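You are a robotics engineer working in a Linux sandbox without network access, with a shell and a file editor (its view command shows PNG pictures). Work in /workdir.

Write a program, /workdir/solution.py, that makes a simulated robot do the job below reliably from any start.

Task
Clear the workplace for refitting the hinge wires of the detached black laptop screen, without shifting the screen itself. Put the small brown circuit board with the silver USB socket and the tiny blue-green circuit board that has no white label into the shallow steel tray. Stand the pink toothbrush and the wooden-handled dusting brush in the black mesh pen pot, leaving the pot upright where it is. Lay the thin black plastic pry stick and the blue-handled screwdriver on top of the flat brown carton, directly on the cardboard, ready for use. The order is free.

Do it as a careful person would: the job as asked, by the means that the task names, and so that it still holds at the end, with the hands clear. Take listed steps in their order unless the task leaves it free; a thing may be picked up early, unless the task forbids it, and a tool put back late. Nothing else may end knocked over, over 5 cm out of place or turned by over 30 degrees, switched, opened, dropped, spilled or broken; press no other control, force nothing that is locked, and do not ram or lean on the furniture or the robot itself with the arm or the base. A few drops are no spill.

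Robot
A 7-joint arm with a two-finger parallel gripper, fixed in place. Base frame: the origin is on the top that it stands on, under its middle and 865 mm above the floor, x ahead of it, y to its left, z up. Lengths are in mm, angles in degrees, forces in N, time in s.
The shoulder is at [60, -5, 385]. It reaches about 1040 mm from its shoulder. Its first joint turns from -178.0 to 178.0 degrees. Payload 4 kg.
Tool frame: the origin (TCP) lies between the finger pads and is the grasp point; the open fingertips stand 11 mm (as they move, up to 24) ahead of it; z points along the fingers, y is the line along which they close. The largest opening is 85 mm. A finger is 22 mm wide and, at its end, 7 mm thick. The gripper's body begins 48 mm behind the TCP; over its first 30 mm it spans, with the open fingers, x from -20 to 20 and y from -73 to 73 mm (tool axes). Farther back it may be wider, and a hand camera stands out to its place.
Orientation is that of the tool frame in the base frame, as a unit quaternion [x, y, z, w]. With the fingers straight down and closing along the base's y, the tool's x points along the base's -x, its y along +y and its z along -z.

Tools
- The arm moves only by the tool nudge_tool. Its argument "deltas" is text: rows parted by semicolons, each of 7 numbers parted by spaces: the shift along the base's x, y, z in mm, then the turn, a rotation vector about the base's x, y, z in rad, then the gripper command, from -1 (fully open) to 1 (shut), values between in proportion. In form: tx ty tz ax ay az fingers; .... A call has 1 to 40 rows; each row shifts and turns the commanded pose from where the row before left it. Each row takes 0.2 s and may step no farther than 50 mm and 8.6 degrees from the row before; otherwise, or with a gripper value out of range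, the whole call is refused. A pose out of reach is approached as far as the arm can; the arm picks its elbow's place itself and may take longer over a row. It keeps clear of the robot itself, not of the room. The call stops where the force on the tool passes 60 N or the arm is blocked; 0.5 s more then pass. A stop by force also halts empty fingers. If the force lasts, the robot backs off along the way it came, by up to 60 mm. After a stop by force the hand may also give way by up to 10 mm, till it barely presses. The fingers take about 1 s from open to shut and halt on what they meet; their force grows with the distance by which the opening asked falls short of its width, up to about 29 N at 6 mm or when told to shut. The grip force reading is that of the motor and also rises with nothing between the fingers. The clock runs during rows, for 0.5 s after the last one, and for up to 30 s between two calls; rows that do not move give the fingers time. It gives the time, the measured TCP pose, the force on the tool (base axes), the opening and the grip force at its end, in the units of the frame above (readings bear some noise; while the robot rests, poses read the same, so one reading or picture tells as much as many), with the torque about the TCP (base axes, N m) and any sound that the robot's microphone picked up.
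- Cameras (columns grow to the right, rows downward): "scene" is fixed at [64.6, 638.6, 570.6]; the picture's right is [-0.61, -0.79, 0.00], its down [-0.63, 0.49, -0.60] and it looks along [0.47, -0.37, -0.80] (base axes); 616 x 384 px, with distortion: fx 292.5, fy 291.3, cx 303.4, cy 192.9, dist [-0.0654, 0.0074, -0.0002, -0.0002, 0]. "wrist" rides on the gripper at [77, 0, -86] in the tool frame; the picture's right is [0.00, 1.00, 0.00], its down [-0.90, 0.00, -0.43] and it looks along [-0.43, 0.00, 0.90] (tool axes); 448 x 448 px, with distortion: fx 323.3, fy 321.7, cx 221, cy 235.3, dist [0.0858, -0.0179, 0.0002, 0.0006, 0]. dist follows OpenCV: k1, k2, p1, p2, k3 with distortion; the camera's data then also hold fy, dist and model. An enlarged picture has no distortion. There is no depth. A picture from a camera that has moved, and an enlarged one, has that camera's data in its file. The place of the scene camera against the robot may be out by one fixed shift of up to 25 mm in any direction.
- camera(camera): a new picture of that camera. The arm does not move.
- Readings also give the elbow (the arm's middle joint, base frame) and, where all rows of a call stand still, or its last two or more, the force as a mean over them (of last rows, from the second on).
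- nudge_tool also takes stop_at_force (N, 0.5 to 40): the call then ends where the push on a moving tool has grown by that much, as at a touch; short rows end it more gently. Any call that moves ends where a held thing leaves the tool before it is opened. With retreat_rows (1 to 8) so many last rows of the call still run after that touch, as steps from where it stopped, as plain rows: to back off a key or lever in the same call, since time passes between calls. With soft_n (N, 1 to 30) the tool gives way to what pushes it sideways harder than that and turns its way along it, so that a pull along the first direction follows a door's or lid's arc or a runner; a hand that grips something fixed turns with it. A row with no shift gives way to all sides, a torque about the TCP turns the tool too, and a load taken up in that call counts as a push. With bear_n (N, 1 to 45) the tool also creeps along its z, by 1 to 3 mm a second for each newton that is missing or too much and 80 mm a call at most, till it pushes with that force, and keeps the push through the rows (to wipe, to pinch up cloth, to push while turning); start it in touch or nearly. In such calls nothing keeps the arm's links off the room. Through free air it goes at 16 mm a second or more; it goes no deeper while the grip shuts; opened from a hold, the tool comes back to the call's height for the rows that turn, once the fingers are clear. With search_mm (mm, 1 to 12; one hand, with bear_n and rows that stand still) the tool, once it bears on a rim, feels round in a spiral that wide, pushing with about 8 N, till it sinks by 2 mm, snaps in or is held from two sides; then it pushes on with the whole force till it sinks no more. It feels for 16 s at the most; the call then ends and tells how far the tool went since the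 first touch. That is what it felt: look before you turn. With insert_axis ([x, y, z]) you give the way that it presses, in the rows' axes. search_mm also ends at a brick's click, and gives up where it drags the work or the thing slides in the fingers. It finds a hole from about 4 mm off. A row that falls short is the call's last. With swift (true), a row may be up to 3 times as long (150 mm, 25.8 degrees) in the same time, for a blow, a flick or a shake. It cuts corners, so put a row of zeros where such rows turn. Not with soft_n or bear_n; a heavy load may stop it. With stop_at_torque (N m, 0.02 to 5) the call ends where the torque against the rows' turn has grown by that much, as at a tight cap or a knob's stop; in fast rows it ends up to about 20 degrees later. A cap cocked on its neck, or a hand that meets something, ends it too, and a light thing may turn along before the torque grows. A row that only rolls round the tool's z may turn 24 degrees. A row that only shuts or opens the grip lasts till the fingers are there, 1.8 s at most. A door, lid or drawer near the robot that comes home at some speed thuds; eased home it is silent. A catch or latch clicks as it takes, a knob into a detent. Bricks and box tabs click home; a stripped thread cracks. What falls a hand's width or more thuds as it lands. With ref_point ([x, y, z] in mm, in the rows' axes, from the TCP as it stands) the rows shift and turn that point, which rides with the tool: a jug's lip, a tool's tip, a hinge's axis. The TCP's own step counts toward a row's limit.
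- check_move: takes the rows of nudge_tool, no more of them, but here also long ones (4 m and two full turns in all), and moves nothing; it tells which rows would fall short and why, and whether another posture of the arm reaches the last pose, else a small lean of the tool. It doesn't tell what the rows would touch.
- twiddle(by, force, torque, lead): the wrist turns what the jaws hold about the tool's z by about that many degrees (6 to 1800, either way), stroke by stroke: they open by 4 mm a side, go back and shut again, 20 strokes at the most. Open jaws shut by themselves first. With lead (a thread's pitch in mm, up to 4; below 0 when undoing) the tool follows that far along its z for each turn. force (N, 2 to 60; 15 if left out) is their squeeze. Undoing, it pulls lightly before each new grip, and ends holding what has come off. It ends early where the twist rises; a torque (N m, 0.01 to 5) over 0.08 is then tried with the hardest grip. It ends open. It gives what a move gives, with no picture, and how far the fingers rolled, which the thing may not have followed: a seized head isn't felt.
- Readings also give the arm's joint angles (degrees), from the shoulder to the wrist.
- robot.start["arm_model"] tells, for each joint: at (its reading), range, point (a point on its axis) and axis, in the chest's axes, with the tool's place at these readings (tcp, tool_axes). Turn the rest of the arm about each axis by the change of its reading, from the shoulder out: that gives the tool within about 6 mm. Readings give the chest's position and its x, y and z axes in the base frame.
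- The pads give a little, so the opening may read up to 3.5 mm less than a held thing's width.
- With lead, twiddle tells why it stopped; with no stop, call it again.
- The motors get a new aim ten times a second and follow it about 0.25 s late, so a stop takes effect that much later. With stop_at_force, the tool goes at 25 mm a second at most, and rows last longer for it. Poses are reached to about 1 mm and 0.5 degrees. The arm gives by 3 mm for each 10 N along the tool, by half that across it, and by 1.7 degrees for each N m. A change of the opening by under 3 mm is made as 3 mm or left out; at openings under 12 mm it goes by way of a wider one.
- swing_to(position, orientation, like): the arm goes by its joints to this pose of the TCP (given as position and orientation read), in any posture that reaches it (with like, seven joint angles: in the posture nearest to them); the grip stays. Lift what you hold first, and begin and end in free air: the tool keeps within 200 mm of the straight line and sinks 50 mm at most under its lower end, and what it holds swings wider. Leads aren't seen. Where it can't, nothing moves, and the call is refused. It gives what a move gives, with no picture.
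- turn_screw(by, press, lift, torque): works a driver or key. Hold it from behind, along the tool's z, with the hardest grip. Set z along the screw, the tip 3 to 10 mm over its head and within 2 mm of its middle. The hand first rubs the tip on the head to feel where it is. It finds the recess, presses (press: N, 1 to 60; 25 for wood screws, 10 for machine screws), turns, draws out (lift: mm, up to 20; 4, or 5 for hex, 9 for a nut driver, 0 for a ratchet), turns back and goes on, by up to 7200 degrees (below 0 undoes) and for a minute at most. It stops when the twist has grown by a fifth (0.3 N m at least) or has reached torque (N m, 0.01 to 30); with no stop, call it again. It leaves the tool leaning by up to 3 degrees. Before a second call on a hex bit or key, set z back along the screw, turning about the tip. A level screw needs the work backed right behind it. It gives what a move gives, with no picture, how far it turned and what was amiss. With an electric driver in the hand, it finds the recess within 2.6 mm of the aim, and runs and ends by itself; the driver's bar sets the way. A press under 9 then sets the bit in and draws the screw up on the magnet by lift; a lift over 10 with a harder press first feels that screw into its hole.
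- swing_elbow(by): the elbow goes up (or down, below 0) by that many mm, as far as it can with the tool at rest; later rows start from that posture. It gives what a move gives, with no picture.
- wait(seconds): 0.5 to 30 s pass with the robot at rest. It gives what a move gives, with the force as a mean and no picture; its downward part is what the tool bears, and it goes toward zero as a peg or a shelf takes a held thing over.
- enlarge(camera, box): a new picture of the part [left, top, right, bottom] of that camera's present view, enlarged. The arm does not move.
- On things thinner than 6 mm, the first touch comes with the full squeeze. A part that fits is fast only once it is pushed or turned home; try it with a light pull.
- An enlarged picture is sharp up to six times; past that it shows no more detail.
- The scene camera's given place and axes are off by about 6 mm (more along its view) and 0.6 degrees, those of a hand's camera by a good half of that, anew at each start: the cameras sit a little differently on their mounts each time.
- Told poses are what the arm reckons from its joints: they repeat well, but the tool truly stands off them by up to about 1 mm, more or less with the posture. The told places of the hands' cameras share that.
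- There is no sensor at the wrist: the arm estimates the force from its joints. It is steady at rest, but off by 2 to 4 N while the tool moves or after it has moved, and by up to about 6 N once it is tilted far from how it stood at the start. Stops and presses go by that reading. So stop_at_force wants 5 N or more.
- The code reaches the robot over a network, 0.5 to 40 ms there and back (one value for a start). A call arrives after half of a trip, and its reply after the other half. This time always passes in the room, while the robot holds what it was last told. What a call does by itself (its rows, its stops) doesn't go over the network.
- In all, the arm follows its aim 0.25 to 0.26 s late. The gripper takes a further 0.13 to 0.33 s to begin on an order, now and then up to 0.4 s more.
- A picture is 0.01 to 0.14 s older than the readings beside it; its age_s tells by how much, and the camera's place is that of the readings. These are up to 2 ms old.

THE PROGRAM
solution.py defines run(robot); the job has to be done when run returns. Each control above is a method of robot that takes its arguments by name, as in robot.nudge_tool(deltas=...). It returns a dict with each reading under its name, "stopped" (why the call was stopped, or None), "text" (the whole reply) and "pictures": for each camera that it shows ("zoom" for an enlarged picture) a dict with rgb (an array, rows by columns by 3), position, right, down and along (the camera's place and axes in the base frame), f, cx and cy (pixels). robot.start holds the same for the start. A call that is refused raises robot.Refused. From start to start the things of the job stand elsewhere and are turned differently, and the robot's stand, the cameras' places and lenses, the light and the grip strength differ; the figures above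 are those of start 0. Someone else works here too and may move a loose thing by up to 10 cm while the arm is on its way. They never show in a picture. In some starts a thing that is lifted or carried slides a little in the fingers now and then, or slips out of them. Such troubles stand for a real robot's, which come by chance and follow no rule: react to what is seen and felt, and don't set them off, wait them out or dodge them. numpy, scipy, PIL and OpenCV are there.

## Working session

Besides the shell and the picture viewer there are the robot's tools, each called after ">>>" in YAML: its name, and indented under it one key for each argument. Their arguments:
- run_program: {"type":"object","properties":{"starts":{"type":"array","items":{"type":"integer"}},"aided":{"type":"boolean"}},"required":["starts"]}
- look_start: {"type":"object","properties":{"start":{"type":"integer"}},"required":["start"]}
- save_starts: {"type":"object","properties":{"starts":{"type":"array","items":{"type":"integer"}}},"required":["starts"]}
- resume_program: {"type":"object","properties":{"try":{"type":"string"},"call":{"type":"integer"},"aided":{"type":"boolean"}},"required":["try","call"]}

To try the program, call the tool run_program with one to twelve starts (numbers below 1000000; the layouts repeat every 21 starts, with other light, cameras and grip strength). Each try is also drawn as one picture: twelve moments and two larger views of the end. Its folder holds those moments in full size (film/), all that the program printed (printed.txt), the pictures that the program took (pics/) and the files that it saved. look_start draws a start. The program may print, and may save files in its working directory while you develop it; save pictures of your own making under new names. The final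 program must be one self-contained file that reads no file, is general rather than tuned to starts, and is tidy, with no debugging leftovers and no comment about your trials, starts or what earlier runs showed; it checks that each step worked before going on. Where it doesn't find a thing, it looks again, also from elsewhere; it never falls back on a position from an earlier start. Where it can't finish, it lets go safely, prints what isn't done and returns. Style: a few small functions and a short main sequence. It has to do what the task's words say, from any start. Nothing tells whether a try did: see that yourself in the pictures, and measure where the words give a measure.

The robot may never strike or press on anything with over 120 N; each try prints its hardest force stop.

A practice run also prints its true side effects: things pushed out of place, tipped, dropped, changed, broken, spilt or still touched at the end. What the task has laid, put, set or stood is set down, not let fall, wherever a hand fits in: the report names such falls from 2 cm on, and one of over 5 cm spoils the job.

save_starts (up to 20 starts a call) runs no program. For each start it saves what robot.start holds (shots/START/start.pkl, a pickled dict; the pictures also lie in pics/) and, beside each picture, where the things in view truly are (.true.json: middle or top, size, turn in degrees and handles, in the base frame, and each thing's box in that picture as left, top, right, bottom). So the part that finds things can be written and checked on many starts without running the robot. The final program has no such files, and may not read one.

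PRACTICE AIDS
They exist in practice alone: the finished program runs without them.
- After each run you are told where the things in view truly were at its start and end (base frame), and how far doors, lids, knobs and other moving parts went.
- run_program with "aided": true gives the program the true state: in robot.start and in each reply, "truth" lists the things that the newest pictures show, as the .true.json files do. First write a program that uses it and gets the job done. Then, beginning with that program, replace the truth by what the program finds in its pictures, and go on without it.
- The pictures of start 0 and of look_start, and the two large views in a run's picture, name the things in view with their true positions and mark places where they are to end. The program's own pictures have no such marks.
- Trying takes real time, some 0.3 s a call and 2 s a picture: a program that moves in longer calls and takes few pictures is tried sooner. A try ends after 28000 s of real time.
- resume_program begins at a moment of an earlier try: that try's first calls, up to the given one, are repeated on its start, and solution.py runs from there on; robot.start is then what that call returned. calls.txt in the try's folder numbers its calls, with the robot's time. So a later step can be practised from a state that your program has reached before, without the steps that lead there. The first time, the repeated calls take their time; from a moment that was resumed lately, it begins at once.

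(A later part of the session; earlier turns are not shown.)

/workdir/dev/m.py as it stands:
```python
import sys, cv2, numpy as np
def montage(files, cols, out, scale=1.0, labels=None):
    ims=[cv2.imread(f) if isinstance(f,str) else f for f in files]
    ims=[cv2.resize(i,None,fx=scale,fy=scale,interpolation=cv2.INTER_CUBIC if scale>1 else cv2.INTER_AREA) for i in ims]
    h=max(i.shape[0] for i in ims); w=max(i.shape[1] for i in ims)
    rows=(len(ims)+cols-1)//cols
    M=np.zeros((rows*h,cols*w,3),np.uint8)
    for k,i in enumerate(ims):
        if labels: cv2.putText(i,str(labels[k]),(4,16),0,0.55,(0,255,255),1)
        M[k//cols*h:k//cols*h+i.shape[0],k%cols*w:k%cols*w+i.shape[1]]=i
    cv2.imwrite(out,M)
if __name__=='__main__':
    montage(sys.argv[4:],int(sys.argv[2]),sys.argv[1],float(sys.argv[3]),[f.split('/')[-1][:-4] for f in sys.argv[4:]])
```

View /workdir/dev/o1.png

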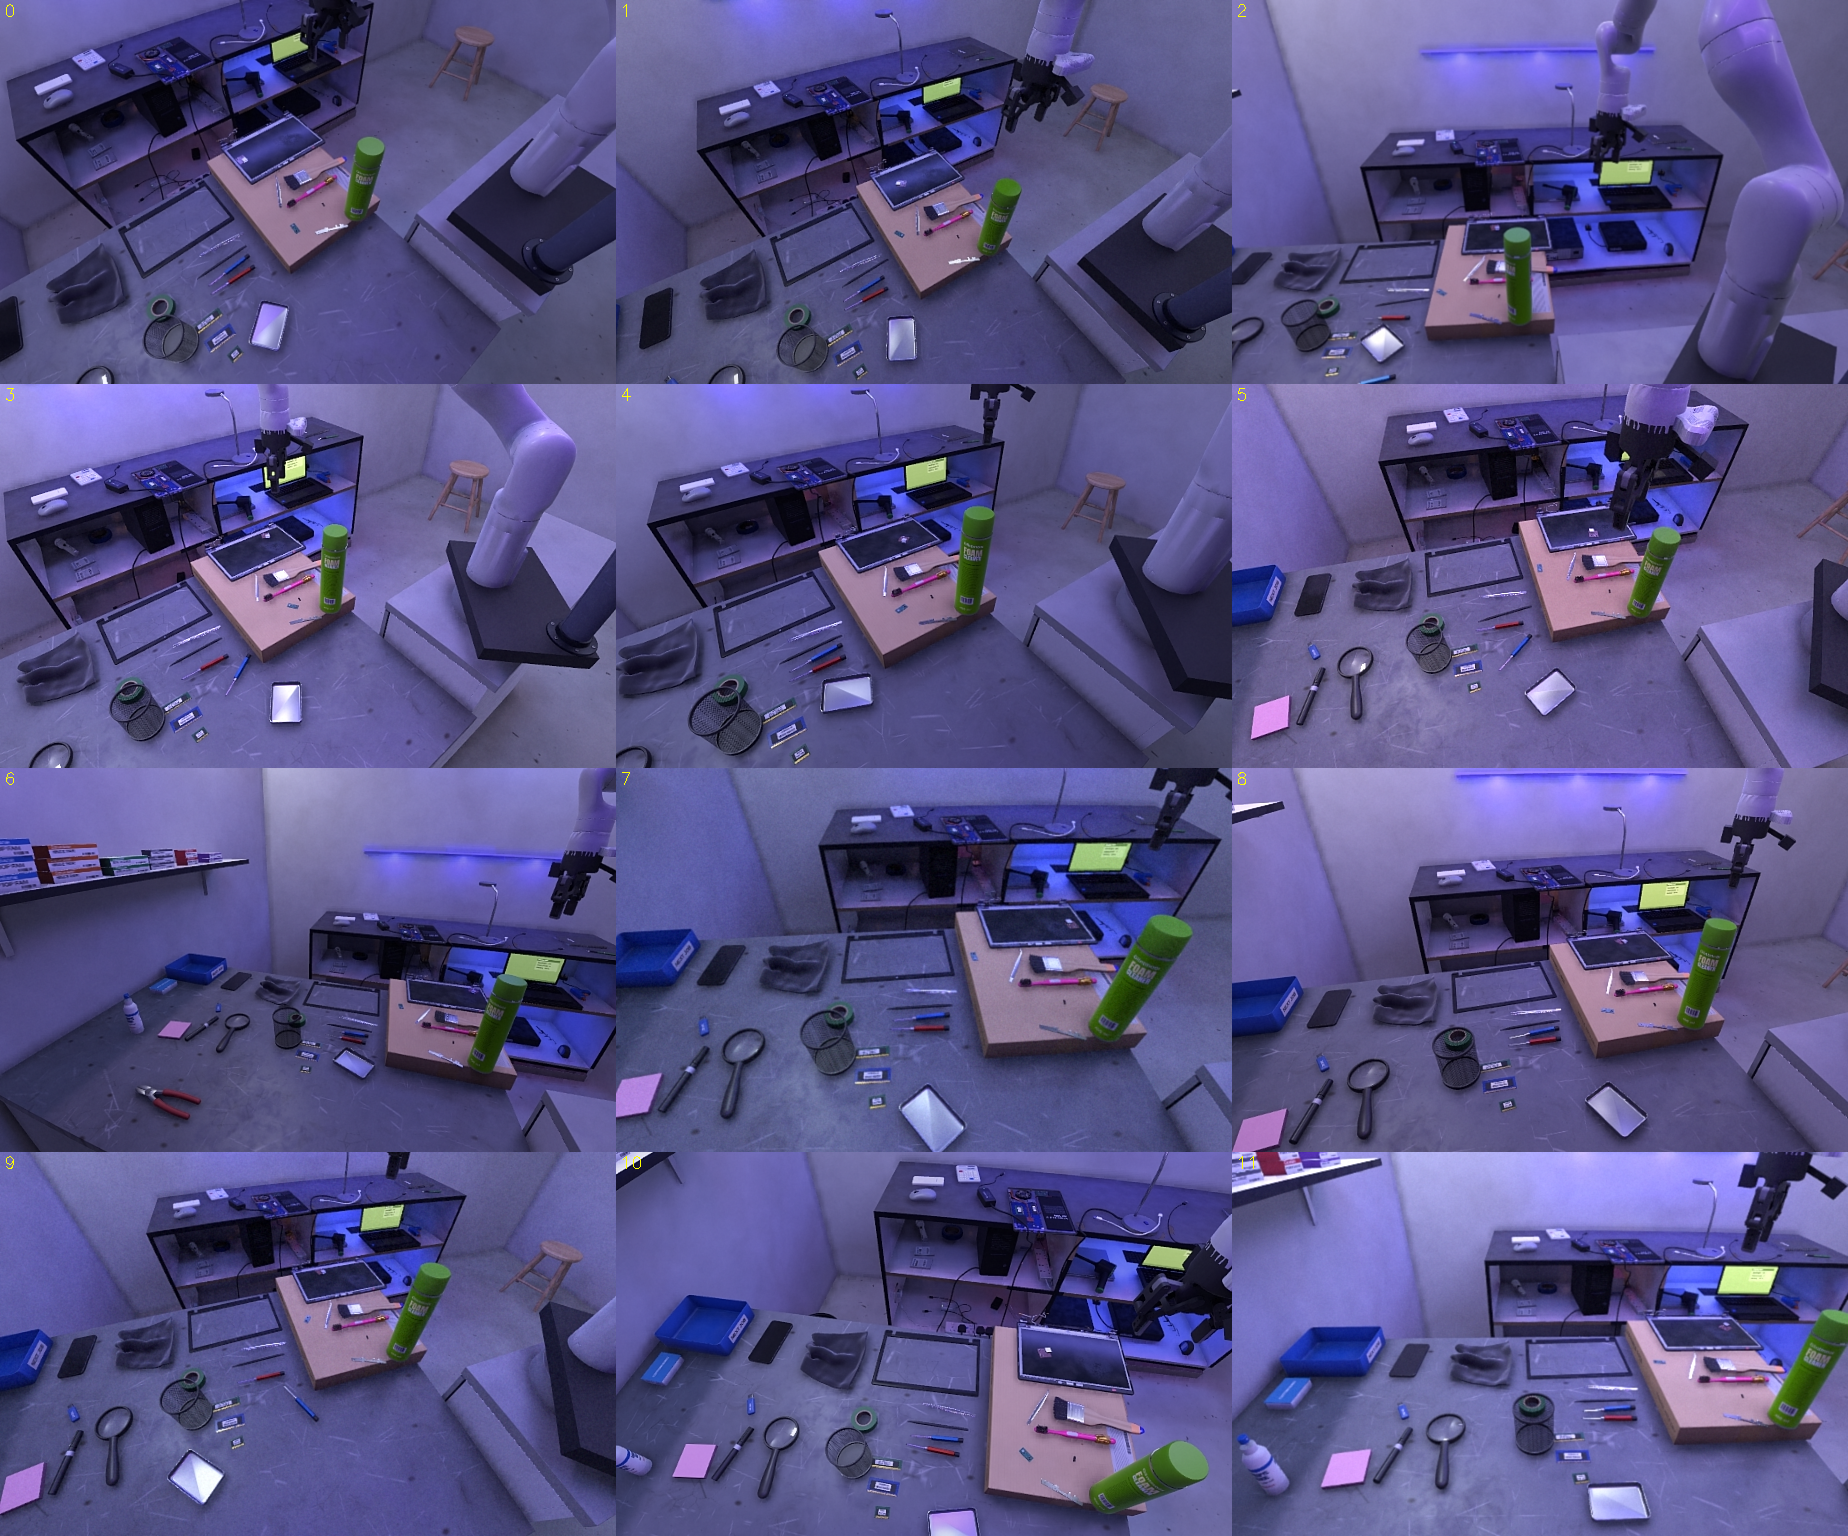

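View /workdir/dev/o2.png

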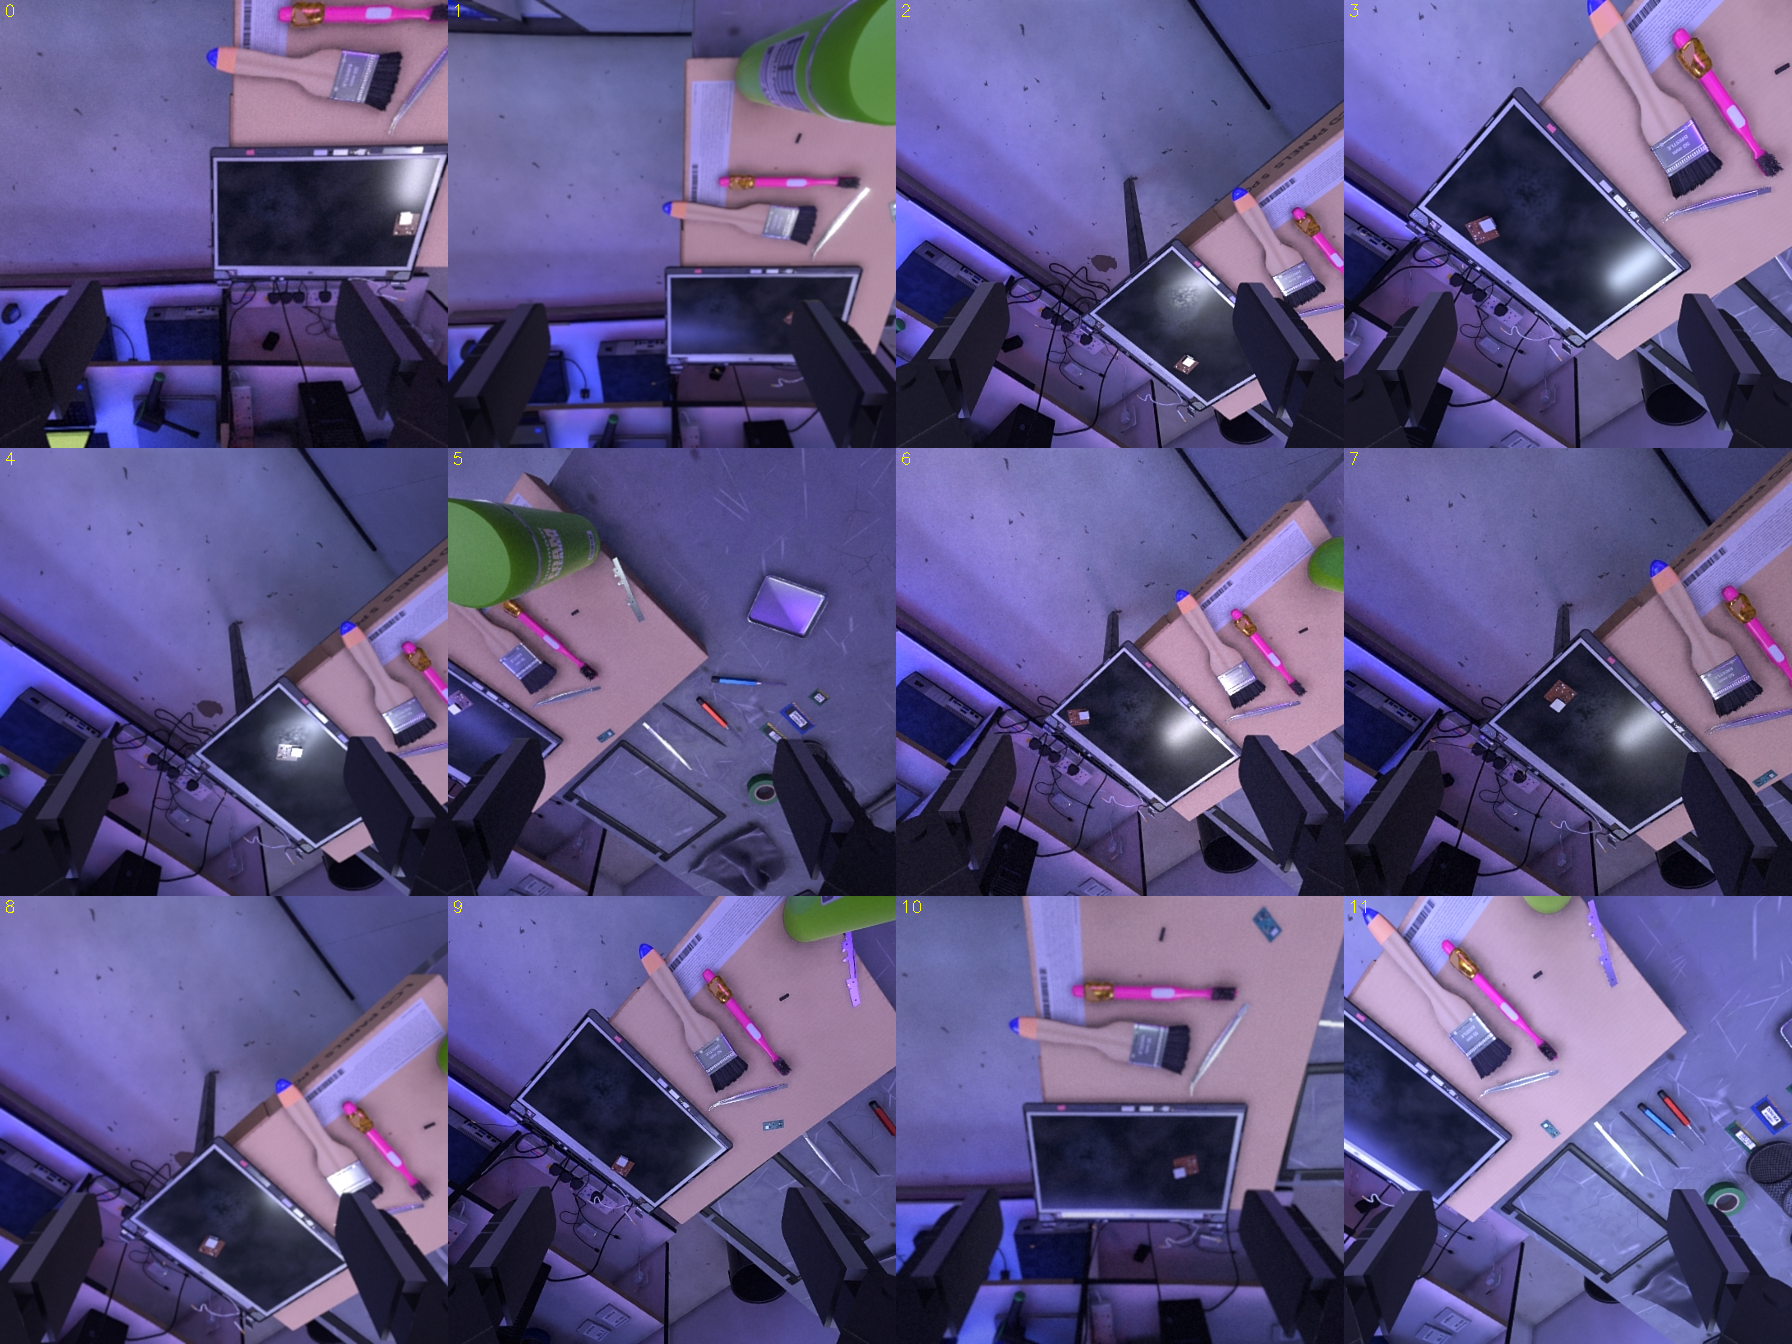

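```bash
cd /workdir; python3 - <<'E'
import sys; sys.path.insert(0,'dev')
from m import *
import json
montage([f'shots/{s}/pics/000_scene.png' for s in range(12,24)],3,'dev/o1.png',1,list(range(12,24)))
names={}
for s in range(40):
    for c in ('scene','wrist'):
        t=json.load(open(f'shots/{s}/pics/000_{c}.true.json'))
        th={x['name']:x for x in t['things']}
        c=th['flat carton']; a=np.radians(c['yaw']); R=np.array([[np.cos(a),np.sin(a)],[-np.sin(a),np.cos(a)]])
        for n,x in th.items():
            if 'centre' in x and 'yaw' in x:
                p=R@(np.array(x['centre'][:2])-c['centre'][:2])
                names.setdefault(n,{})[s%21]=(int(round(p[0])),int(round(p[1])),int((x['yaw']-c['yaw']+180)%360-180))
for n,v in names.items(): print(n,sorted(v.items()))
E
```

```text
brown USB socket board [(0, (147, 70, 3)), (1, (140, 20, -126)), (2, (181, -4, 13)), (3, (188, -112, -22)), (4, (122, -86, -50)), (5, (96, -57, 167)), (6, (190, -146, -38)), (7, (127, -145, -175)), (8, (175, -69, 20)), (9, (194, -1, 14)), (10, (138, 27, 105)), (11, (162, -128, 123)), (12, (165, -56, 133)), (13, (107, -18, -80)), (14, (130, 1, -130)), (15, (116, -18, -60)), (16, (91, 42, 151)), (17, (172, 16, 137)), (18, (200, 36, -166)), (19, (185, -127, 53)), (20, (123, 34, -92))]
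small green circuit board [(0, (-142, 84, 176)), (1, (-35, 121, 25)), (2, (-106, 132, -129)), (3, (-141, 8, -145)), (4, (-125, 62, -77)), (5, (-5, 139, -8)), (6, (17, 119, 7)), (7, (23, 140, 4)), (8, (-127, 100, -113)), (9, (-16, 112, 145)), (10, (-136, 81, -132)), (11, (2, 127, 85)), (12, (-150, 34, 130)), (13, (-154, 126, -23)), (14, (12, 104, -85)), (15, (-82, 140, 163)), (16, (-50, 108, 42)), (17, (-196, 121, -13)), (18, (-122, 69, 117)), (19, (-162, 73, -131)), (20, (-156, 71, 120))]
steel screw tray [(0, (-285, 267, -50)), (1, (-273, 246, 153)), (2, (-221, 265, -133)), (3, (-339, 173, -35)), (4, (-228, 246, -112)), (5, (-340, 194, -63)), (6, (-234, 240, 65)), (7, (-324, 267, 37)), (8, (-345, 165, -154)), (9, (-338, 450, 45)), (10, (-293, 214, -76)), (11, (-342, 304, -90)), (12, (-299, 200, -169)), (13, (-272, 221, 18)), (14, (-329, 282, -75)), (15, (-298, 250, -154)), (16, (-339, 301, -4)), (17, (-225, 288, -18)), (18, (-329, 244, 117)), (19, (-332, 221, 134)), (20, (-306, 257, -64))]
pink toothbrush [(0, (-78, -25, 89)), (1, (-78, -25, 89)), (2, (-78, -26, 89)), (3, (-78, -26, 89)), (4, (-78, -26, 89)), (5, (-78, -26, 89)), (6, (-79, -25, 89)), (7, (-79, -25, 89)), (8, (-78, -26, 89)), (9, (-79, -25, 89)), (10, (-78, -25, 89)), (11, (-78, -26, 89)), (12, (-78, -25, 89)), (13, (-79, -25, 89)), (14, (-78, -26, 89)), (15, (-78, -26, 89)), (16, (-79, -25, 89)), (17, (-79, -25, 89)), (18, (-78, -26, 89)), (19, (-79, -25, 89)), (20, (-106, -81, -90))]
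pen pot [(0, (-195, 449, 0)), (1, (-195, 449, 0)), (2, (-196, 448, 0)), (3, (-195, 448, 0)), (4, (-195, 448, 0)), (5, (-195, 448, 0)), (6, (-195, 448, 0)), (7, (-197, 448, 0)), (8, (-195, 448, 0)), (9, (-197, 448, 0)), (10, (-195, 449, 0)), (11, (-196, 448, 0)), (12, (-195, 449, 0)), (13, (-196, 449, 0)), (14, (-195, 448, 0)), (15, (-196, 448, 0)), (16, (-197, 448, 0)), (17, (-197, 448, 0)), (18, (-195, 448, 0)), (19, (-197, 448, 0)), (20, (-195, 448, 0))]
dusting brush [(0, (-31, -86, 82)), (1, (-31, -86, 82)), (2, (-32, -87, 82)), (3, (-32, -87, 82)), (4, (-32, -87, 82)), (5, (-32, -87, 82)), (6, (-32, -87, 82)), (7, (-33, -86, 82)), (8, (-32, -87, 82)), (9, (-33, -86, 82)), (10, (-31, -86, 82)), (11, (-32, -87, 82)), (12, (-31, -86, 82)), (13, (-33, -86, 82)), (14, (-32, -87, 82)), (15, (-32, -87, 82)), (16, (-33, -86, 82)), (17, (-33, -86, 82)), (18, (-32, -87, 82)), (19, (-33, -86, 82)), (20, (-32, -87, 82))]
plastic pry stick [(0, (-79, 277, 91)), (1, (-69, 251, 95)), (2, (-79, 250, -81)), (3, (-80, 276, 91)), (4, (-80, 276, 91)), (5, (-100, 257, 97)), (6, (-80, 276, 91)), (7, (-80, 276, 91)), (8, (-80, 276, 91)), (9, (-80, 276, 91)), (10, (-79, 277, 91)), (11, (-80, 276, 91)), (12, (-79, 277, 91)), (13, (-80, 276, 91)), (14, (-216, 185, -1)), (15, (-91, 265, 73)), (16, (-80, 276, 91)), (17, (-80, 276, 91)), (18, (-80, 276, 91)), (19, (-80, 276, 91)), (20, (-80, 276, 91))]
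flat carton [(0, (0, 0, 0)), (1, (0, 0, 0)), (2, (0, 0, 0)), (3, (0, 0, 0)), (4, (0, 0, 0)), (5, (0, 0, 0)), (6, (0, 0, 0)), (7, (0, 0, 0)), (8, (0, 0, 0)), (9, (0, 0, 0)), (10, (0, 0, 0)), (11, (0, 0, 0)), (12, (0, 0, 0)), (13, (0, 0, 0)), (14, (0, 0, 0)), (15, (0, 0, 0)), (16, (0, 0, 0)), (17, (0, 0, 0)), (18, (0, 0, 0)), (19, (0, 0, 0)), (20, (0, 0, 0))]
small cross screwdriver [(0, (-112, 274, 94)), (1, (-112, 274, 94)), (2, (-326, 271, 103)), (3, (-209, 224, 123)), (4, (-113, 274, 94)), (5, (-224, 254, 130)), (6, (-113, 274, 94)), (7, (-114, 274, 94)), (8, (-113, 274, 94)), (9, (-237, 202, 25)), (10, (-112, 274, 94)), (11, (-113, 273, 94)), (12, (-112, 274, 94)), (13, (-113, 274, 94)), (14, (-112, 274, 94)), (15, (-306, 172, 175)), (16, (-294, 157, -97)), (17, (-114, 274, 94)), (18, (-112, 274, 94)), (19, (-110, 233, 92)), (20, (-113, 274, 94))]
foam can cap [(0, (-201, -72, 84)), (1, (-201, -72, 84)), (2, (-202, -73, 84)), (3, (-202, -73, 84)), (4, (-202, -73, 84)), (5, (-202, -73, 84)), (6, (-202, -73, 84)), (7, (-202, -73, 84)), (8, (-202, -73, 84)), (9, (-202, -73, 84)), (10, (-201, -72, 84)), (11, (-202, -73, 84)), (12, (-201, -72, 84)), (13, (-202, -73, 84)), (14, (-202, -73, 84)), (15, (-202, -73, 84)), (16, (-202, -73, 84)), (17, (-202, -73, 84)), (18, (-202, -73, 84)), (19, (-202, -73, 84)), (20, (-202, -73, 84))]
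foam cleaner can [(0, (-201, -72, 84)), (1, (-201, -72, 84)), (2, (-202, -73, 84)), (3, (-202, -73, 84)), (4, (-202, -73, 84)), (5, (-202, -73, 84)), (6, (-202, -73, 84)), (7, (-202, -73, 84)), (8, (-202, -73, 84)), (9, (-202, -73, 84)), (10, (-201, -72, 84)), (11, (-202, -73, 84)), (12, (-201, -72, 84)), (13, (-202, -73, 84)), (14, (-202, -73, 84)), (15, (-202, -73, 84)), (16, (-202, -73, 84)), (17, (-202, -73, 84)), (18, (-202, -73, 84)), (19, (-202, -73, 84)), (20, (-202, -73, 84))]
screen panel [(0, (144, -43, 0)), (2, (143, -44, 0)), (3, (144, -43, 0)), (4, (144, -43, 0)), (6, (144, -43, 0)), (7, (143, -44, 0)), (8, (144, -43, 0)), (9, (143, -44, 0)), (10, (144, -43, 0)), (11, (143, -44, 0)), (12, (144, -43, 0)), (18, (144, -43, 0))]
detached screen housing [(0, (144, -43, 0)), (3, (144, -43, 0)), (6, (144, -43, 0)), (7, (144, -43, 0)), (8, (144, -43, 0)), (9, (144, -43, 0)), (10, (144, -43, 0)), (12, (144, -43, 0)), (18, (144, -44, 0))]
rubber bumper [(1, (-130, -20, -13)), (5, (-131, -21, -13)), (6, (-131, -21, -13)), (7, (-132, -21, -13)), (8, (-131, -21, -13)), (10, (-130, -20, -13)), (11, (-132, -21, -13)), (12, (-130, -20, -13)), (13, (-131, -21, -13)), (14, (-131, -21, -13)), (16, (-132, -21, -13)), (17, (-132, -21, -13)), (18, (-131, -21, -13)), (19, (-132, -21, -13)), (20, (-131, -21, -13))]
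steel bracket [(0, (-201, 12, 65)), (1, (-201, 12, 65)), (3, (-202, 11, 65)), (4, (-202, 11, 65)), (5, (-202, 11, 65)), (7, (-202, 11, 65)), (9, (-202, 11, 65)), (11, (-202, 11, 65)), (12, (-201, 12, 65)), (13, (-202, 12, 65)), (14, (-202, 11, 65)), (16, (-202, 11, 65)), (17, (-202, 11, 65)), (18, (-202, 11, 65)), (19, (-202, 11, 65)), (20, (-202, 11, 65))]
curved tweezers [(1, (-16, 49, -30)), (5, (-16, 49, -30)), (7, (-18, 49, -30)), (8, (-16, 49, -30)), (9, (-17, 48, -30)), (10, (-16, 49, -30)), (11, (-17, 48, -30)), (12, (-16, 49, -30)), (13, (-17, 49, -30)), (14, (-16, 49, -30)), (16, (-18, 49, -30)), (17, (-18, 49, -30)), (18, (-17, 48, -30)), (19, (-18, 49, -30))]
wireless card [(3, (-289, 361, 6)), (4, (-289, 361, 6)), (17, (-289, 361, 6))]
spare memory module [(3, (-238, 371, 0))]
```

View /workdir/dev/o1.png

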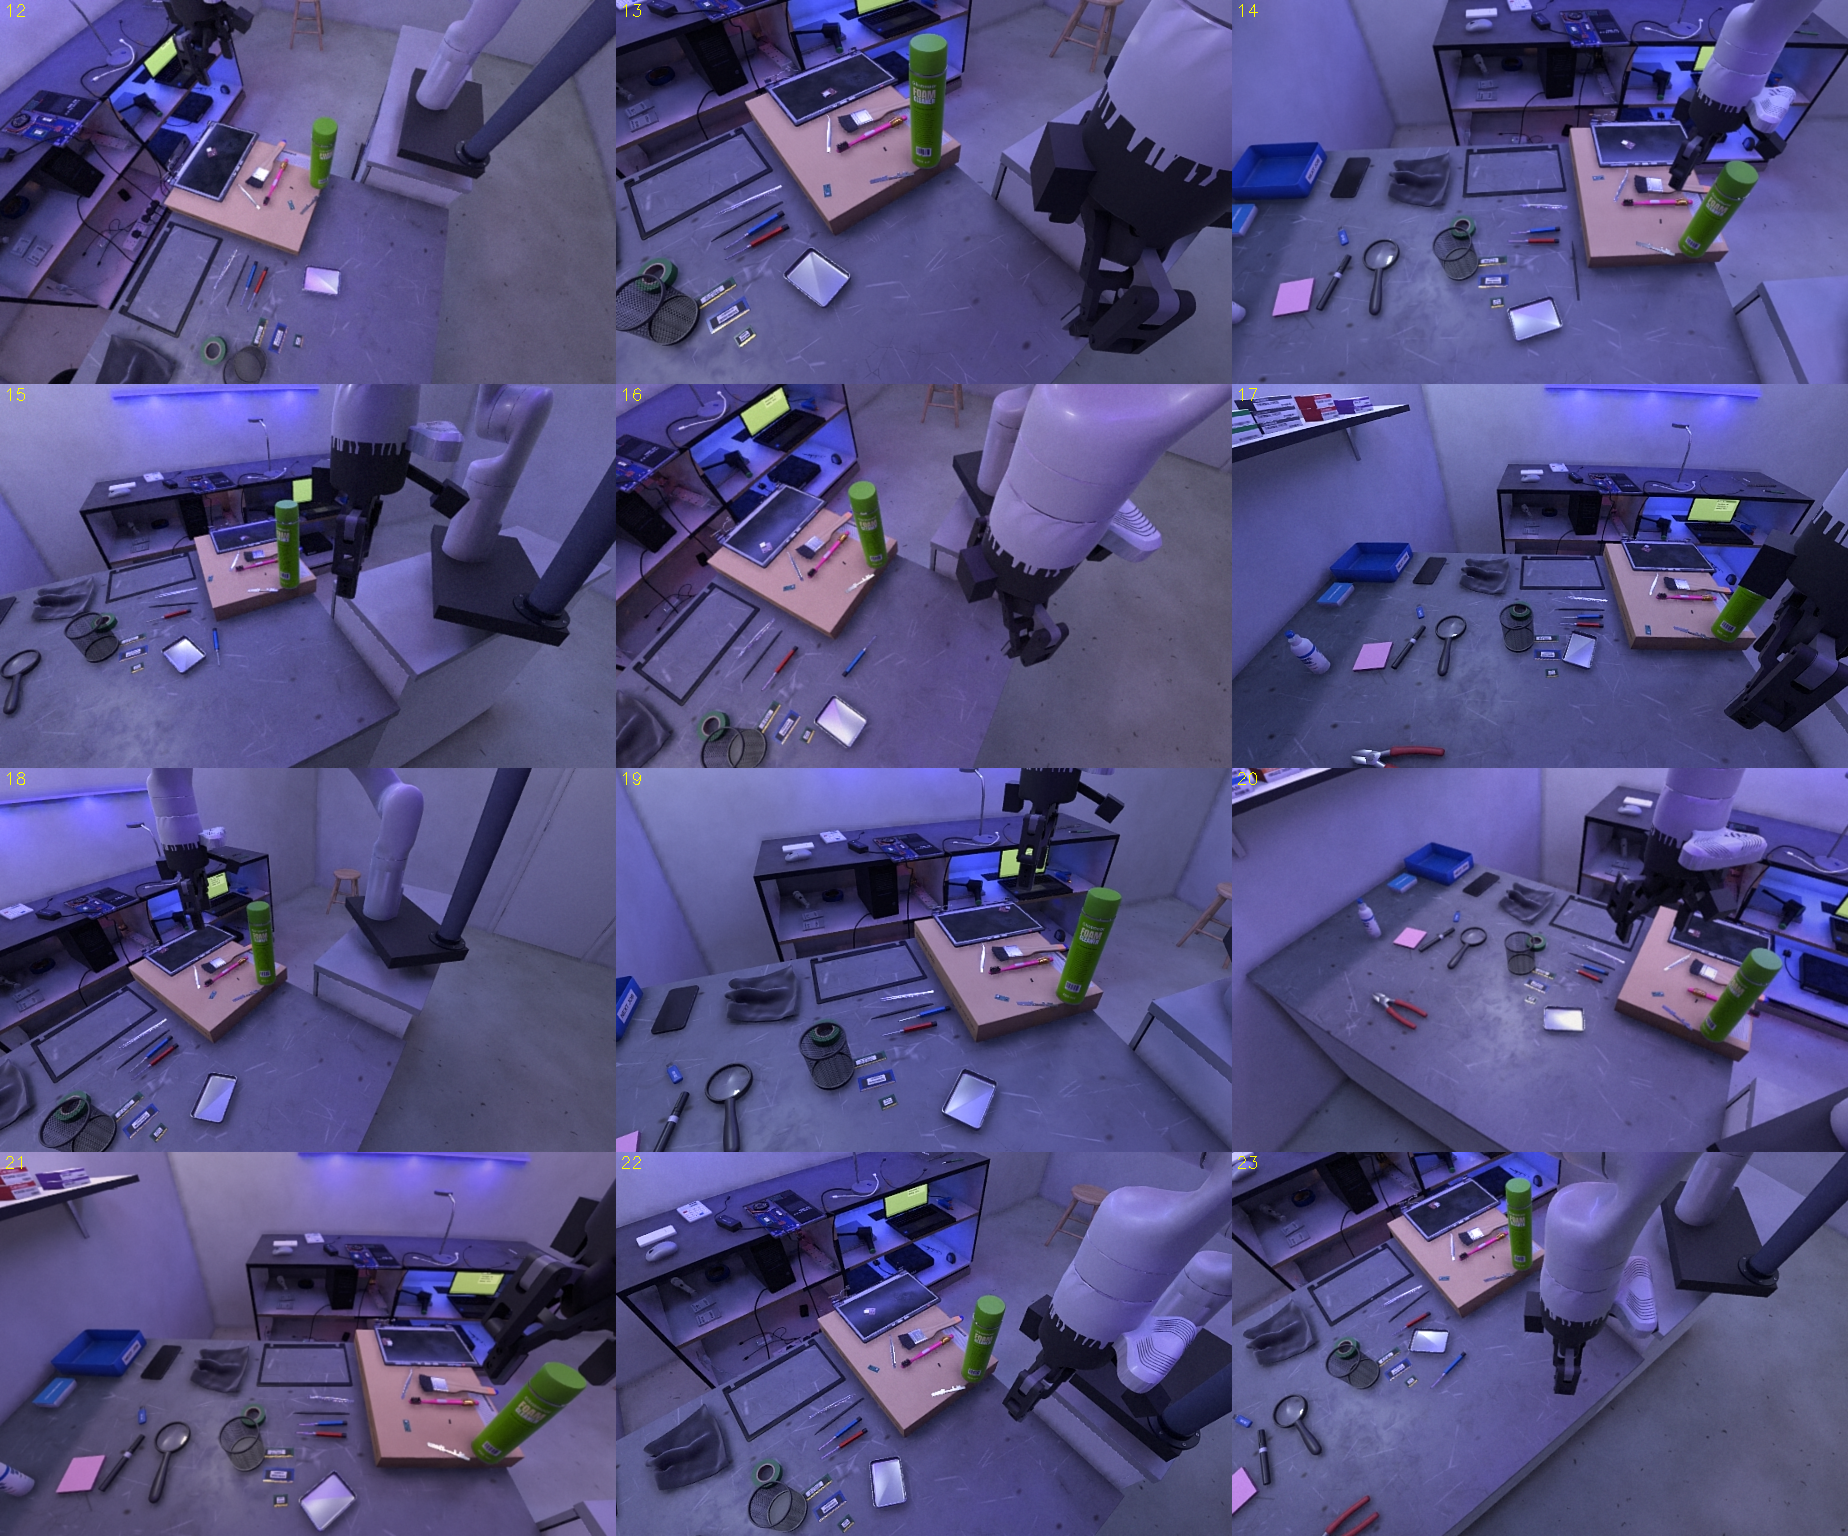

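```bash
cd /workdir; cat > solution.py <<'E'
import numpy as np, time
from scipy.spatial.transform import Rotation as Rot

def pose(r): return np.array(r['position']), Rot.from_quat(r['orientation'])
def tool(heading, pitch):
    # heading: direction of tool x (camera side); pitch: fingers lean toward heading
    return Rot.from_euler('z', heading, degrees=True)*Rot.from_euler('y', -pitch, degrees=True)*Rot.from_euler('x',180,degrees=True)
class Arm:
    def __init__(s, robot): s.robot=robot; s.r=robot.start; s.grip=-1
    def rows(s,p,R,step=40):
        p0,R0=pose(s.r); d=np.array(p)-p0; w=(R*R0.inv()).as_rotvec()
        n=int(max(1,np.ceil(np.linalg.norm(d)/step),np.ceil(np.linalg.norm(w)/0.14)))
        return ';'.join([' '.join('%.4f'%v for v in [*d/n,*w/n,s.grip])]*n)
    def move(s,p,R,**k):
        t=time.time()
        s.r=s.robot.nudge_tool(deltas=s.rows(p,R),**k)
        q,Q=pose(s.r)
        print('move',np.round(p),'err',np.round(q-p,1),round(np.degrees((Q*R.inv()).magnitude()),2),s.r['joint angles'],s.r['stopped'],s.r['contact_force'],list(s.r.get('pictures',{})),s.r['t'],round(time.time()-t,1))
def run(robot):
    a=Arm(robot)
    T={t['name']:t for t in robot.start['truth']} if isinstance(robot.start['truth'],list) else {t['name']:t for t in robot.start['truth']['things']}
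    p,R=pose(a.r)
    a.move([p[0],p[1],330],R)
    print(a.r['text'])
    for h in (90,270):
        c=robot.check_move(deltas=a.rows([550,0,330],tool(h,0))); print(c)
    c=robot.check_move(deltas=a.rows([900,0,-100],tool(180,0))); print(c)
    a.move([550,0,330],tool(90,0))
    a.move([600,-70,330],tool(0,25.5))
    r=robot.camera(camera='wrist'); print(r['text'])
    r=robot.enlarge(camera='wrist',box=[112,112,336,336]); print(r['text'],{k:(v if k!='rgb' else v.shape) for k,v in r['pictures']['zoom'].items()})
    r=robot.enlarge(camera='wrist',box=[0,0,448,224]); print({k:(v if k!='rgb' else v.shape) for k,v in r['pictures']['zoom'].items()})
    r=robot.enlarge(camera='wrist',box=[0,0,448,448]); print({k:(v if k!='rgb' else v.shape) for k,v in r['pictures']['zoom'].items()})
    a.move([600,250,330],tool(25,25.5))
    robot.camera(camera='wrist')
    for n,hh in [('pen pot',120),('steel screw tray',120),('small cross screwdriver',130),('small green circuit board',80),('brown USB socket board',80)]:
        c=np.array(T[n]['centre']); h=np.degrees(np.arctan2(c[1],c[0]-60)); R=tool(h,25.5)
        p=c+[0,0,hh+110]-R.apply([77,0,-86])
        a.move([p[0],p[1],240],R); a.move(p,R)
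        r=robot.camera(camera='wrist')
        robot.enlarge(camera='wrist',box=[150,160,300,310])
        a.move([p[0],p[1],240],R)
    for g in (-0.5,0,0.25,0.5,0.75,1):
        r=robot.nudge_tool(deltas='0 0 0 0 0 0 %f'%g); print(g,r['gripper_width'],r['finger_force'],r['t'])
E
```

```text
(no output)
```

>>> run_program:
  starts: [7]
  aided: true

```text
start 7: the program ran to its end; ended at 25 s after 43 calls; force stops 0; side effects: none; picture: runs/003_start7/film.png
truly, at the start (base frame, mm): brown USB socket board middle [558.0, -270.0, -61.0], turned 140.0 degrees; screw tray top [531.0, 340.0, -121.0], turned -8.0 degrees; small green circuit board middle [686.0, 5.0, -69.0], turned -41.0 degrees; steel screw tray middle [531.0, 340.0, -118.0], turned -8.0 degrees; pink toothbrush middle [497.0, -40.0, -63.0], turned 44.0 degrees; pen pot middle [749.0, 377.0, -75.0], turned -45.0 degrees; dusting brush middle [487.0, -117.0, -64.0], turned 37.0 degrees; plastic pry stick middle [710.0, 174.0, -123.0], turned 46.0 degrees; flat carton middle [571.0, -78.0, -98.0], turned -45.0 degrees; small cross screwdriver middle [684.0, 196.0, -119.0], turned 49.0 degrees; foam can cap middle [377.0, 13.0, 157.0], turned 39.0 degrees; near hinge arm middle [620.0, -368.0, -61.0], turned to 0.0 degrees (shut 0.0, open 120.0); screen panel middle [641.0, -210.0, -66.0], turned -45.0 degrees; foam cleaner can middle [377.0, 13.0, 40.0], turned 39.0 degrees; detached screen housing middle [642.0, -210.0, -66.0], turned -45.0 degrees; short curled black aerial wire middle [664.0, -325.0, -62.0]
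truly, at the end (base frame, mm): brown USB socket board middle [558.0, -270.0, -61.0], turned 140.0 degrees; screw tray top [531.0, 340.0, -121.0], turned -8.0 degrees; small green circuit board middle [686.0, 5.0, -69.0], turned -41.0 degrees; steel screw tray middle [531.0, 340.0, -118.0], turned -8.0 degrees; pink toothbrush middle [497.0, -40.0, -63.0], turned 44.0 degrees; pen pot middle [749.0, 377.0, -75.0], turned -45.0 degrees; dusting brush middle [487.0, -117.0, -64.0], turned 37.0 degrees; plastic pry stick middle [710.0, 174.0, -123.0], turned 46.0 degrees; flat carton middle [571.0, -78.0, -98.0], turned -45.0 degrees; small cross screwdriver middle [684.0, 196.0, -119.0], turned 49.0 degrees; foam can cap middle [377.0, 13.0, 157.0], turned 39.0 degrees; foam cleaner can middle [377.0, 13.0, 40.0], turned 39.0 degrees; curved tweezers leg middle [592.0, -31.0, -66.0], turned to -0.0 degrees (shut 0.0, open 3.0); rubber bumper middle [463.0, 0.0, -69.0], turned -58.0 degrees; curved tweezers middle [593.0, -32.0, -69.0], turned -75.0 degrees; steel bracket middle [436.0, 73.0, -69.0], turned 20.0 degrees
truly, parts that move: near hinge arm turns from 0 (shut) to 120 (open) degrees: 0 at the start, 0 to 0 on the way, 0 at the end; curved tweezers leg turns from 0 (shut) to 3 (open) degrees: -0 at the start, -0 to -0 on the way, -0 at the end
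t': array([9.030e-01, 4.295e-01, 4.000e-04]), 'down': array([ 0.3873, -0.8148,  0.4312]), 'along': array([ 0.1856, -0.3893, -0.9023]), 'f': 333.1, 'cx': 221.3, 'cy': 234.6, 'age_s': 0.041, 'rgb': (448, 448, 3)}
move [600 250 330] err [ -78.7 -324.1   -1.9] 92.63 [29.7, 73.5, 118.8, 90.6, -71.7, 117.5, -175.5] None [0.4, 0.4, 1.3] [] 6.3 0.5
move [721. 361. 240.] err [-200.1 -434.8   88.1] 89.04 [29.8, 73.5, 118.9, 90.8, -71.6, 117.5, -175.4] None [0.7, -0.1, 0.8] [] 7.1 0.4
move [721. 361.  44.] err [-199.8 -433.4  281.6] 89.13 [30.0, 73.7, 118.7, 91.0, -71.7, 117.4, -175.5] None [0.1, -0.4, -0.3] [] 7.8 0.4
move [721. 361. 240.] err [-200.6 -432.5   85.9] 89.0 [30.1, 73.6, 118.7, 91.5, -71.8, 117.3, -175.2] None [0.0, -0.4, 0.2] [] 8.6 0.4
move [505. 321. 240.] err [  14.6 -391.6   84.9] 81.77 [30.3, 73.7, 118.8, 91.8, -71.8, 117.3, -175.6] None [0.0, 0.0, 1.2] [] 9.3 0.4
move [505. 321.   1.] err [  13.5 -389.3  321.3] 81.64 [30.6, 73.8, 118.6, 92.7, -72.0, 117.1, -175.4] None [1.5, 1.2, 1.6] [] 10.0 0.4
move [505. 321. 240.] err [  12.4 -388.1   82. ] 81.64 [30.8, 73.8, 118.7, 93.0, -71.9, 117.1, -175.2] None [1.9, 1.6, 1.5] [] 10.8 0.4
move [653. 186. 240.] err [-136.8 -252.6   81. ] 98.65 [31.0, 73.9, 118.7, 93.3, -71.9, 117.0, -175.6] None [0.7, 0.0, 0.5] [] 11.6 0.6
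move [653. 186.  10.] err [-136.7 -252.7  309.9] 98.43 [30.9, 73.9, 118.6, 93.7, -72.1, 116.9, -175.4] None [0.1, 0.2, 1.8] [] 12.3 0.4
move [653. 186. 240.] err [-137.4 -252.    79.1] 98.07 [30.8, 74.5, 119.2, 94.0, -72.5, 117.5, -175.6] None [0.5, -0.4, 0.3] [] 13.1 0.5
move [654.   5. 240.] err [-138.   -70.6   78.9] 114.12 [30.8, 74.3, 119.1, 94.4, -72.7, 117.5, -175.3] None [0.6, -0.1, 1.3] [] 13.8 0.5
move [654.   5.  10.] err [-138.8  -71.3  306.8] 113.9 [31.0, 74.5, 119.2, 95.0, -72.8, 117.1, -175.4] None [-0.3, 0.2, 0.8] [] 14.6 0.4
move [654.   5. 240.] err [-138.7  -71.1   76.9] 113.9 [31.0, 74.5, 119.2, 95.0, -72.8, 117.1, -175.4] None [-0.3, 0.3, 0.8] [] 15.3 0.5
move [ 529. -255.  240.] err [-15.7 187.5  75.9] 141.32 [30.9, 74.5, 119.1, 95.6, -73.0, 117.0, -175.4] None [-0.3, 0.2, 0.0] [] 16.1 0.4
move [ 529. -255.   18.] err [-16.8 185.1 295.4] 140.35 [30.4, 75.0, 119.5, 96.5, -73.7, 117.5, -175.2] None [0.0, -0.1, 1.9] [] 16.8 0.8
move [ 529. -255.  240.] err [-17.8 184.5  73.3] 139.85 [30.3, 75.0, 119.6, 96.6, -73.5, 117.4, -175.5] None [0.9, -0.1, 0.7] [] 17.6 0.5
-0.5 64.5 0.0 18.9
0 42.3 0.0 20.1
0.25 32.4 0.1 21.2
0.5 21.3 0.1 22.3
0.75 10.5 0.1 23.4
1 0.0 26.5 24.8
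```

```bash
cd /workdir; head -c 5000 runs/003_start7/printed.txt; ls runs/003_start7 runs/003_start7/*/; head -5 runs/003_start7/calls.txt | cut -c1-300
```

```text
move [ 455. -263.  330.] err [0.1 0.3 0.6] 0.0 [-18.9, 26.7, 22.7, 87.6, -10.8, 67.8, -136.5] None [0.8, 0.3, 0.9] [] 1.5 0.8
t: 1.5
position: [454.7, -262.9, 330.6]
orientation: [0.0, 1.0, 0.0, 0.0]
contact_force: [0.8, 0.3, 0.9]
moment: [-0.12, 0.11, -0.05]
gripper_width: 85.2
finger_force: 0.0
joint angles: [-18.9, 26.7, 22.7, 87.6, -10.8, 67.8, -136.5]
elbow: [238.9, -68.1, 760.0]
joints allow a turn about the tool's z of: [80.0, -360.0]
chest position: [0.1, -0.1, 384.8]
chest axes: [[1.0, 0.0, 0.0], [0.0, 1.0, 0.0], [0.0, 0.0, 1.0]]
{'stopped': None, 'text': 'would fall short: row 9, 10, 11, 12 (row 9: joint 6, 7 at its end (1 is at the shoulder); short by 9.0 mm and 3.0 degrees; another posture of the arm reaches the last pose)', 'would fall short': 'row 9, 10, 11, 12 (row 9: joint 6, 7 at its end (1 is at the shoulder); short by 9.0 mm and 3.0 degrees; another posture of the arm reaches the last pose)', 'truth': [{'name': 'brown USB socket board', 'centre': [558.0, -270.0, -61.0], 'size': [32.0, 28.0, 7.0], 'yaw': 140.0, 'tilt': 0, 'foot_top_z': [-64.0, -57.0]}, {'name': 'screw tray', 'top': [531.0, 340.0, -121.0], 'size': [94.0, 64.0], 'yaw': -8.0}, {'name': 'small green circuit board', 'centre': [686.0, 5.0, -69.0], 'size': [30.0, 14.0, 3.0], 'yaw': -41.0, 'tilt': 0, 'foot_top_z': [-70.0, -67.0]}, {'name': 'steel screw tray', 'centre': [531.0, 340.0, -118.0], 'size': [100.0, 70.0, 14.0], 'yaw': -8.0, 'tilt': 0, 'foot_top_z': [-125.0, -111.0]}, {'name': 'pink toothbrush', 'centre': [497.0, -40.0, -63.0], 'size': [175.0, 20.0, 15.0], 'yaw': 44.0, 'tilt': 3, 'foot_top_z': [-72.0, -54.0]}, {'name': 'pen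 pot', 'centre': [749.0, 377.0, -75.0], 'size': [80.0, 80.0, 98.0], 'yaw': -45.0, 'tilt': 2, 'foot_top_z': [-125.0, -24.0]}, {'name': 'dusting brush', 'centre': [487.0, -117.0, -64.0], 'size': [199.0, 51.0, 13.0], 'yaw': 37.0, 'tilt': 1, 'foot_top_z': [-72.0, -56.0]}, {'name': 'plastic pry stick', 'centre': [710.0, 174.0, -123.0], 'size': [150.0, 6.0, 5.0], 'yaw': 46.0, 'tilt': 0, 'foot_top_z': [-125.0, -120.0]}, {'name': 'flat carton', 'centre': [571.0, -78.0, -98.0], 'size': [433.0, 313.0, 55.0], 'yaw': -45.0, 'tilt': 0, 'foot_top_z': [-125.0, -70.0]}, {'name': 'small cross screwdriver', 'centre': [684.0, 196.0, -119.0], 'size': [125.0, 11.0, 11.0], 'yaw': 49.0, 'tilt': 0, 'foot_top_z': [-125.0, -114.0]}, {'name': 'foam can cap', 'centre': [377.0, 13.0, 157.0], 'size': [58.0, 58.0, 36.0], 'yaw': 39.0, 'tilt': 0, 'foot_top_z': [139.0, 175.0]}, {'name': 'foam cleaner can', 'centre': [377.0, 13.0, 40.0], 'size': [59.0, 59.0, 221.0], 'yaw': 39.0, 'tilt': 0, 'foot_top_z': [-70.0, 151.0]}, {'name': 'near hinge arm', 'centre': [620.0, -368.0, -61.0], 'moves': 'turns', 'axis': [0.71, 0.71, 0.0], 'pivot': [620.0, -366.0, -64.0], 'now': 0.0, 'shut_open': [0.0, 120.0]}, {'name': 'screen panel', 'centre': [641.0, -210.0, -66.0], 'size': [169.0, 272.0, 3.0], 'yaw': -45.0, 'tilt': 0, 'foot_top_z': [-67.0, -64.0]}, {'name': 'detached screen housing', 'centre': [642.0, -210.0, -66.0], 'size': [195.0, 281.0, 9.0], 'yaw': -45.0, 'tilt': 0, 'foot_top_z': [-70.0, -61.0]}, {'name': 'short curled black aerial wire', 'centre': [664.0, -325.0, -62.0], 'corners': [[686.0, -319.0, -62.0], [677.0, -302.0, -65.0], [642.0, -345.0, -61.0], [642.0, -345.0, -61.0]], 'top_z': -57.0}], 'pictures': {}}
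{'stopped': None, 'text': 'every row is in reach', 'every row is in reach': '', 'truth': [{'name': 'brown USB socket board', 'centre': [558.0, -270.0, -61.0], 'size': [32.0, 28.0, 7.0], 'yaw': 140.0, 'tilt': 0, 'foot_top_z': [-64.0, -57.0]}, {'name': 'screw tray', 'top': [531.0, 340.0, -121.0], 'size': [94.0, 64.0], 'yaw': -8.0}, {'name': 'small green circuit board', 'centre': [686.0, 5.0, -69.0], 'size': [30.0, 14.0, 3.0], 'yaw': -41.0, 'tilt': 0, 'foot_top_z': [-70.0, -67.0]}, {'name': 'steel screw tray', 'centre': [531.0, 340.0, -118.0], 'size': [100.0, 70.0, 14.0], 'yaw': -8.0, 'tilt': 0, 'foot_top_z': [-125.0, -111.0]}, {'name': 'pink toothbrush', 'centre': [497.0, -40.0, -63.0], 'size': [175.0, 20.0, 15.0], 'yaw': 44.0, 'tilt': 3, 'foot_top_z': [-72.0, -54.0]}, {'name': 'pen pot', 'centre': [749.0, 377.0, -75.0], 'size': [80.0, 80.0, 98.0], 'yaw': -45.0, 'tilt': 2, 'foot_top_z': [-125.0, -24.0]}, {'name': 'dusting brush', 'centre': [487.0, -117.0, -64.0], 'size': [199.0, 51.0, 13.0], 'yaw': 37.0, 'tilt': 1, 'foot_top_z': [-72.0, -56.0]}, {'name': 'plastic pry stick', 'centre': [710.0, 174.0, -123.0], 'size': [150.0, 6.0, 5.0], 'yaw': 46.0, 'tilt': 0, 'foot_top_z': [-125.0, -120.0]}, {'name': 'flat carton', 'centre': [571.0, -78.0, -98.0], 'size': [433.0, 313.0, 55.0], 'yaw': -45.0, 'tilt': 0, 'foot_top_z': [-125.0, -70.0]}, {'name': 'small cross screwdriver', 'centre': [684.0, 196.0, -119.0], 'size': [125.0, 11.0, 11.0], 'yaw': 49.0, 'tilt': 0, 'foot_top_z': [-125.0, -114.0]}, {'name': 'foam can cap', 'centre': [377.0, 13.0, 157.0], 'size': [58.0, 58.0, 36.0], 'yaw': 39.0, 'tilt': 0, 'foot_top_z': [139.0, 175.0]}, {'name': 'foam clruns/003_start7:
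calls.txt
film
film.png
pics
printed.txt
solution.py

runs/003_start7/film/:
00_0s.png
01_0s.png
02_5s.png
03_5s.png
04_11s.png
05_11s.png
06_16s.png
07_16s.png
08_21s.png
09_21s.png
10_25s.png
11_25s.png

runs/003_start7/pics/:
000_scene.json
000_scene.png
000_wrist.json
000_wrist.png
008_wrist.json
008_wrist.png
009_zoom.json
009_zoom.png
010_zoom.json
010_zoom.png
011_zoom.json
011_zoom.png
013_wrist.json
013_wrist.png
016_wrist.json
016_wrist.png
017_zoom.json
017_zoom.png
021_wrist.json
021_wrist.png
022_zoom.json
022_zoom.png
027_wrist.json
027_wrist.png
028_zoom.json
028_zoom.png
032_wrist.json
032_wrist.png
033_zoom.json
033_zoom.png
038_wrist.json
038_wrist.png
039_zoom.json
039_zoom.png
1 1.5 s nudge_tool
2 1.5 s check_move
3 1.5 s check_move
4 1.6 s check_move
5 4.7 s nudge_tool
```

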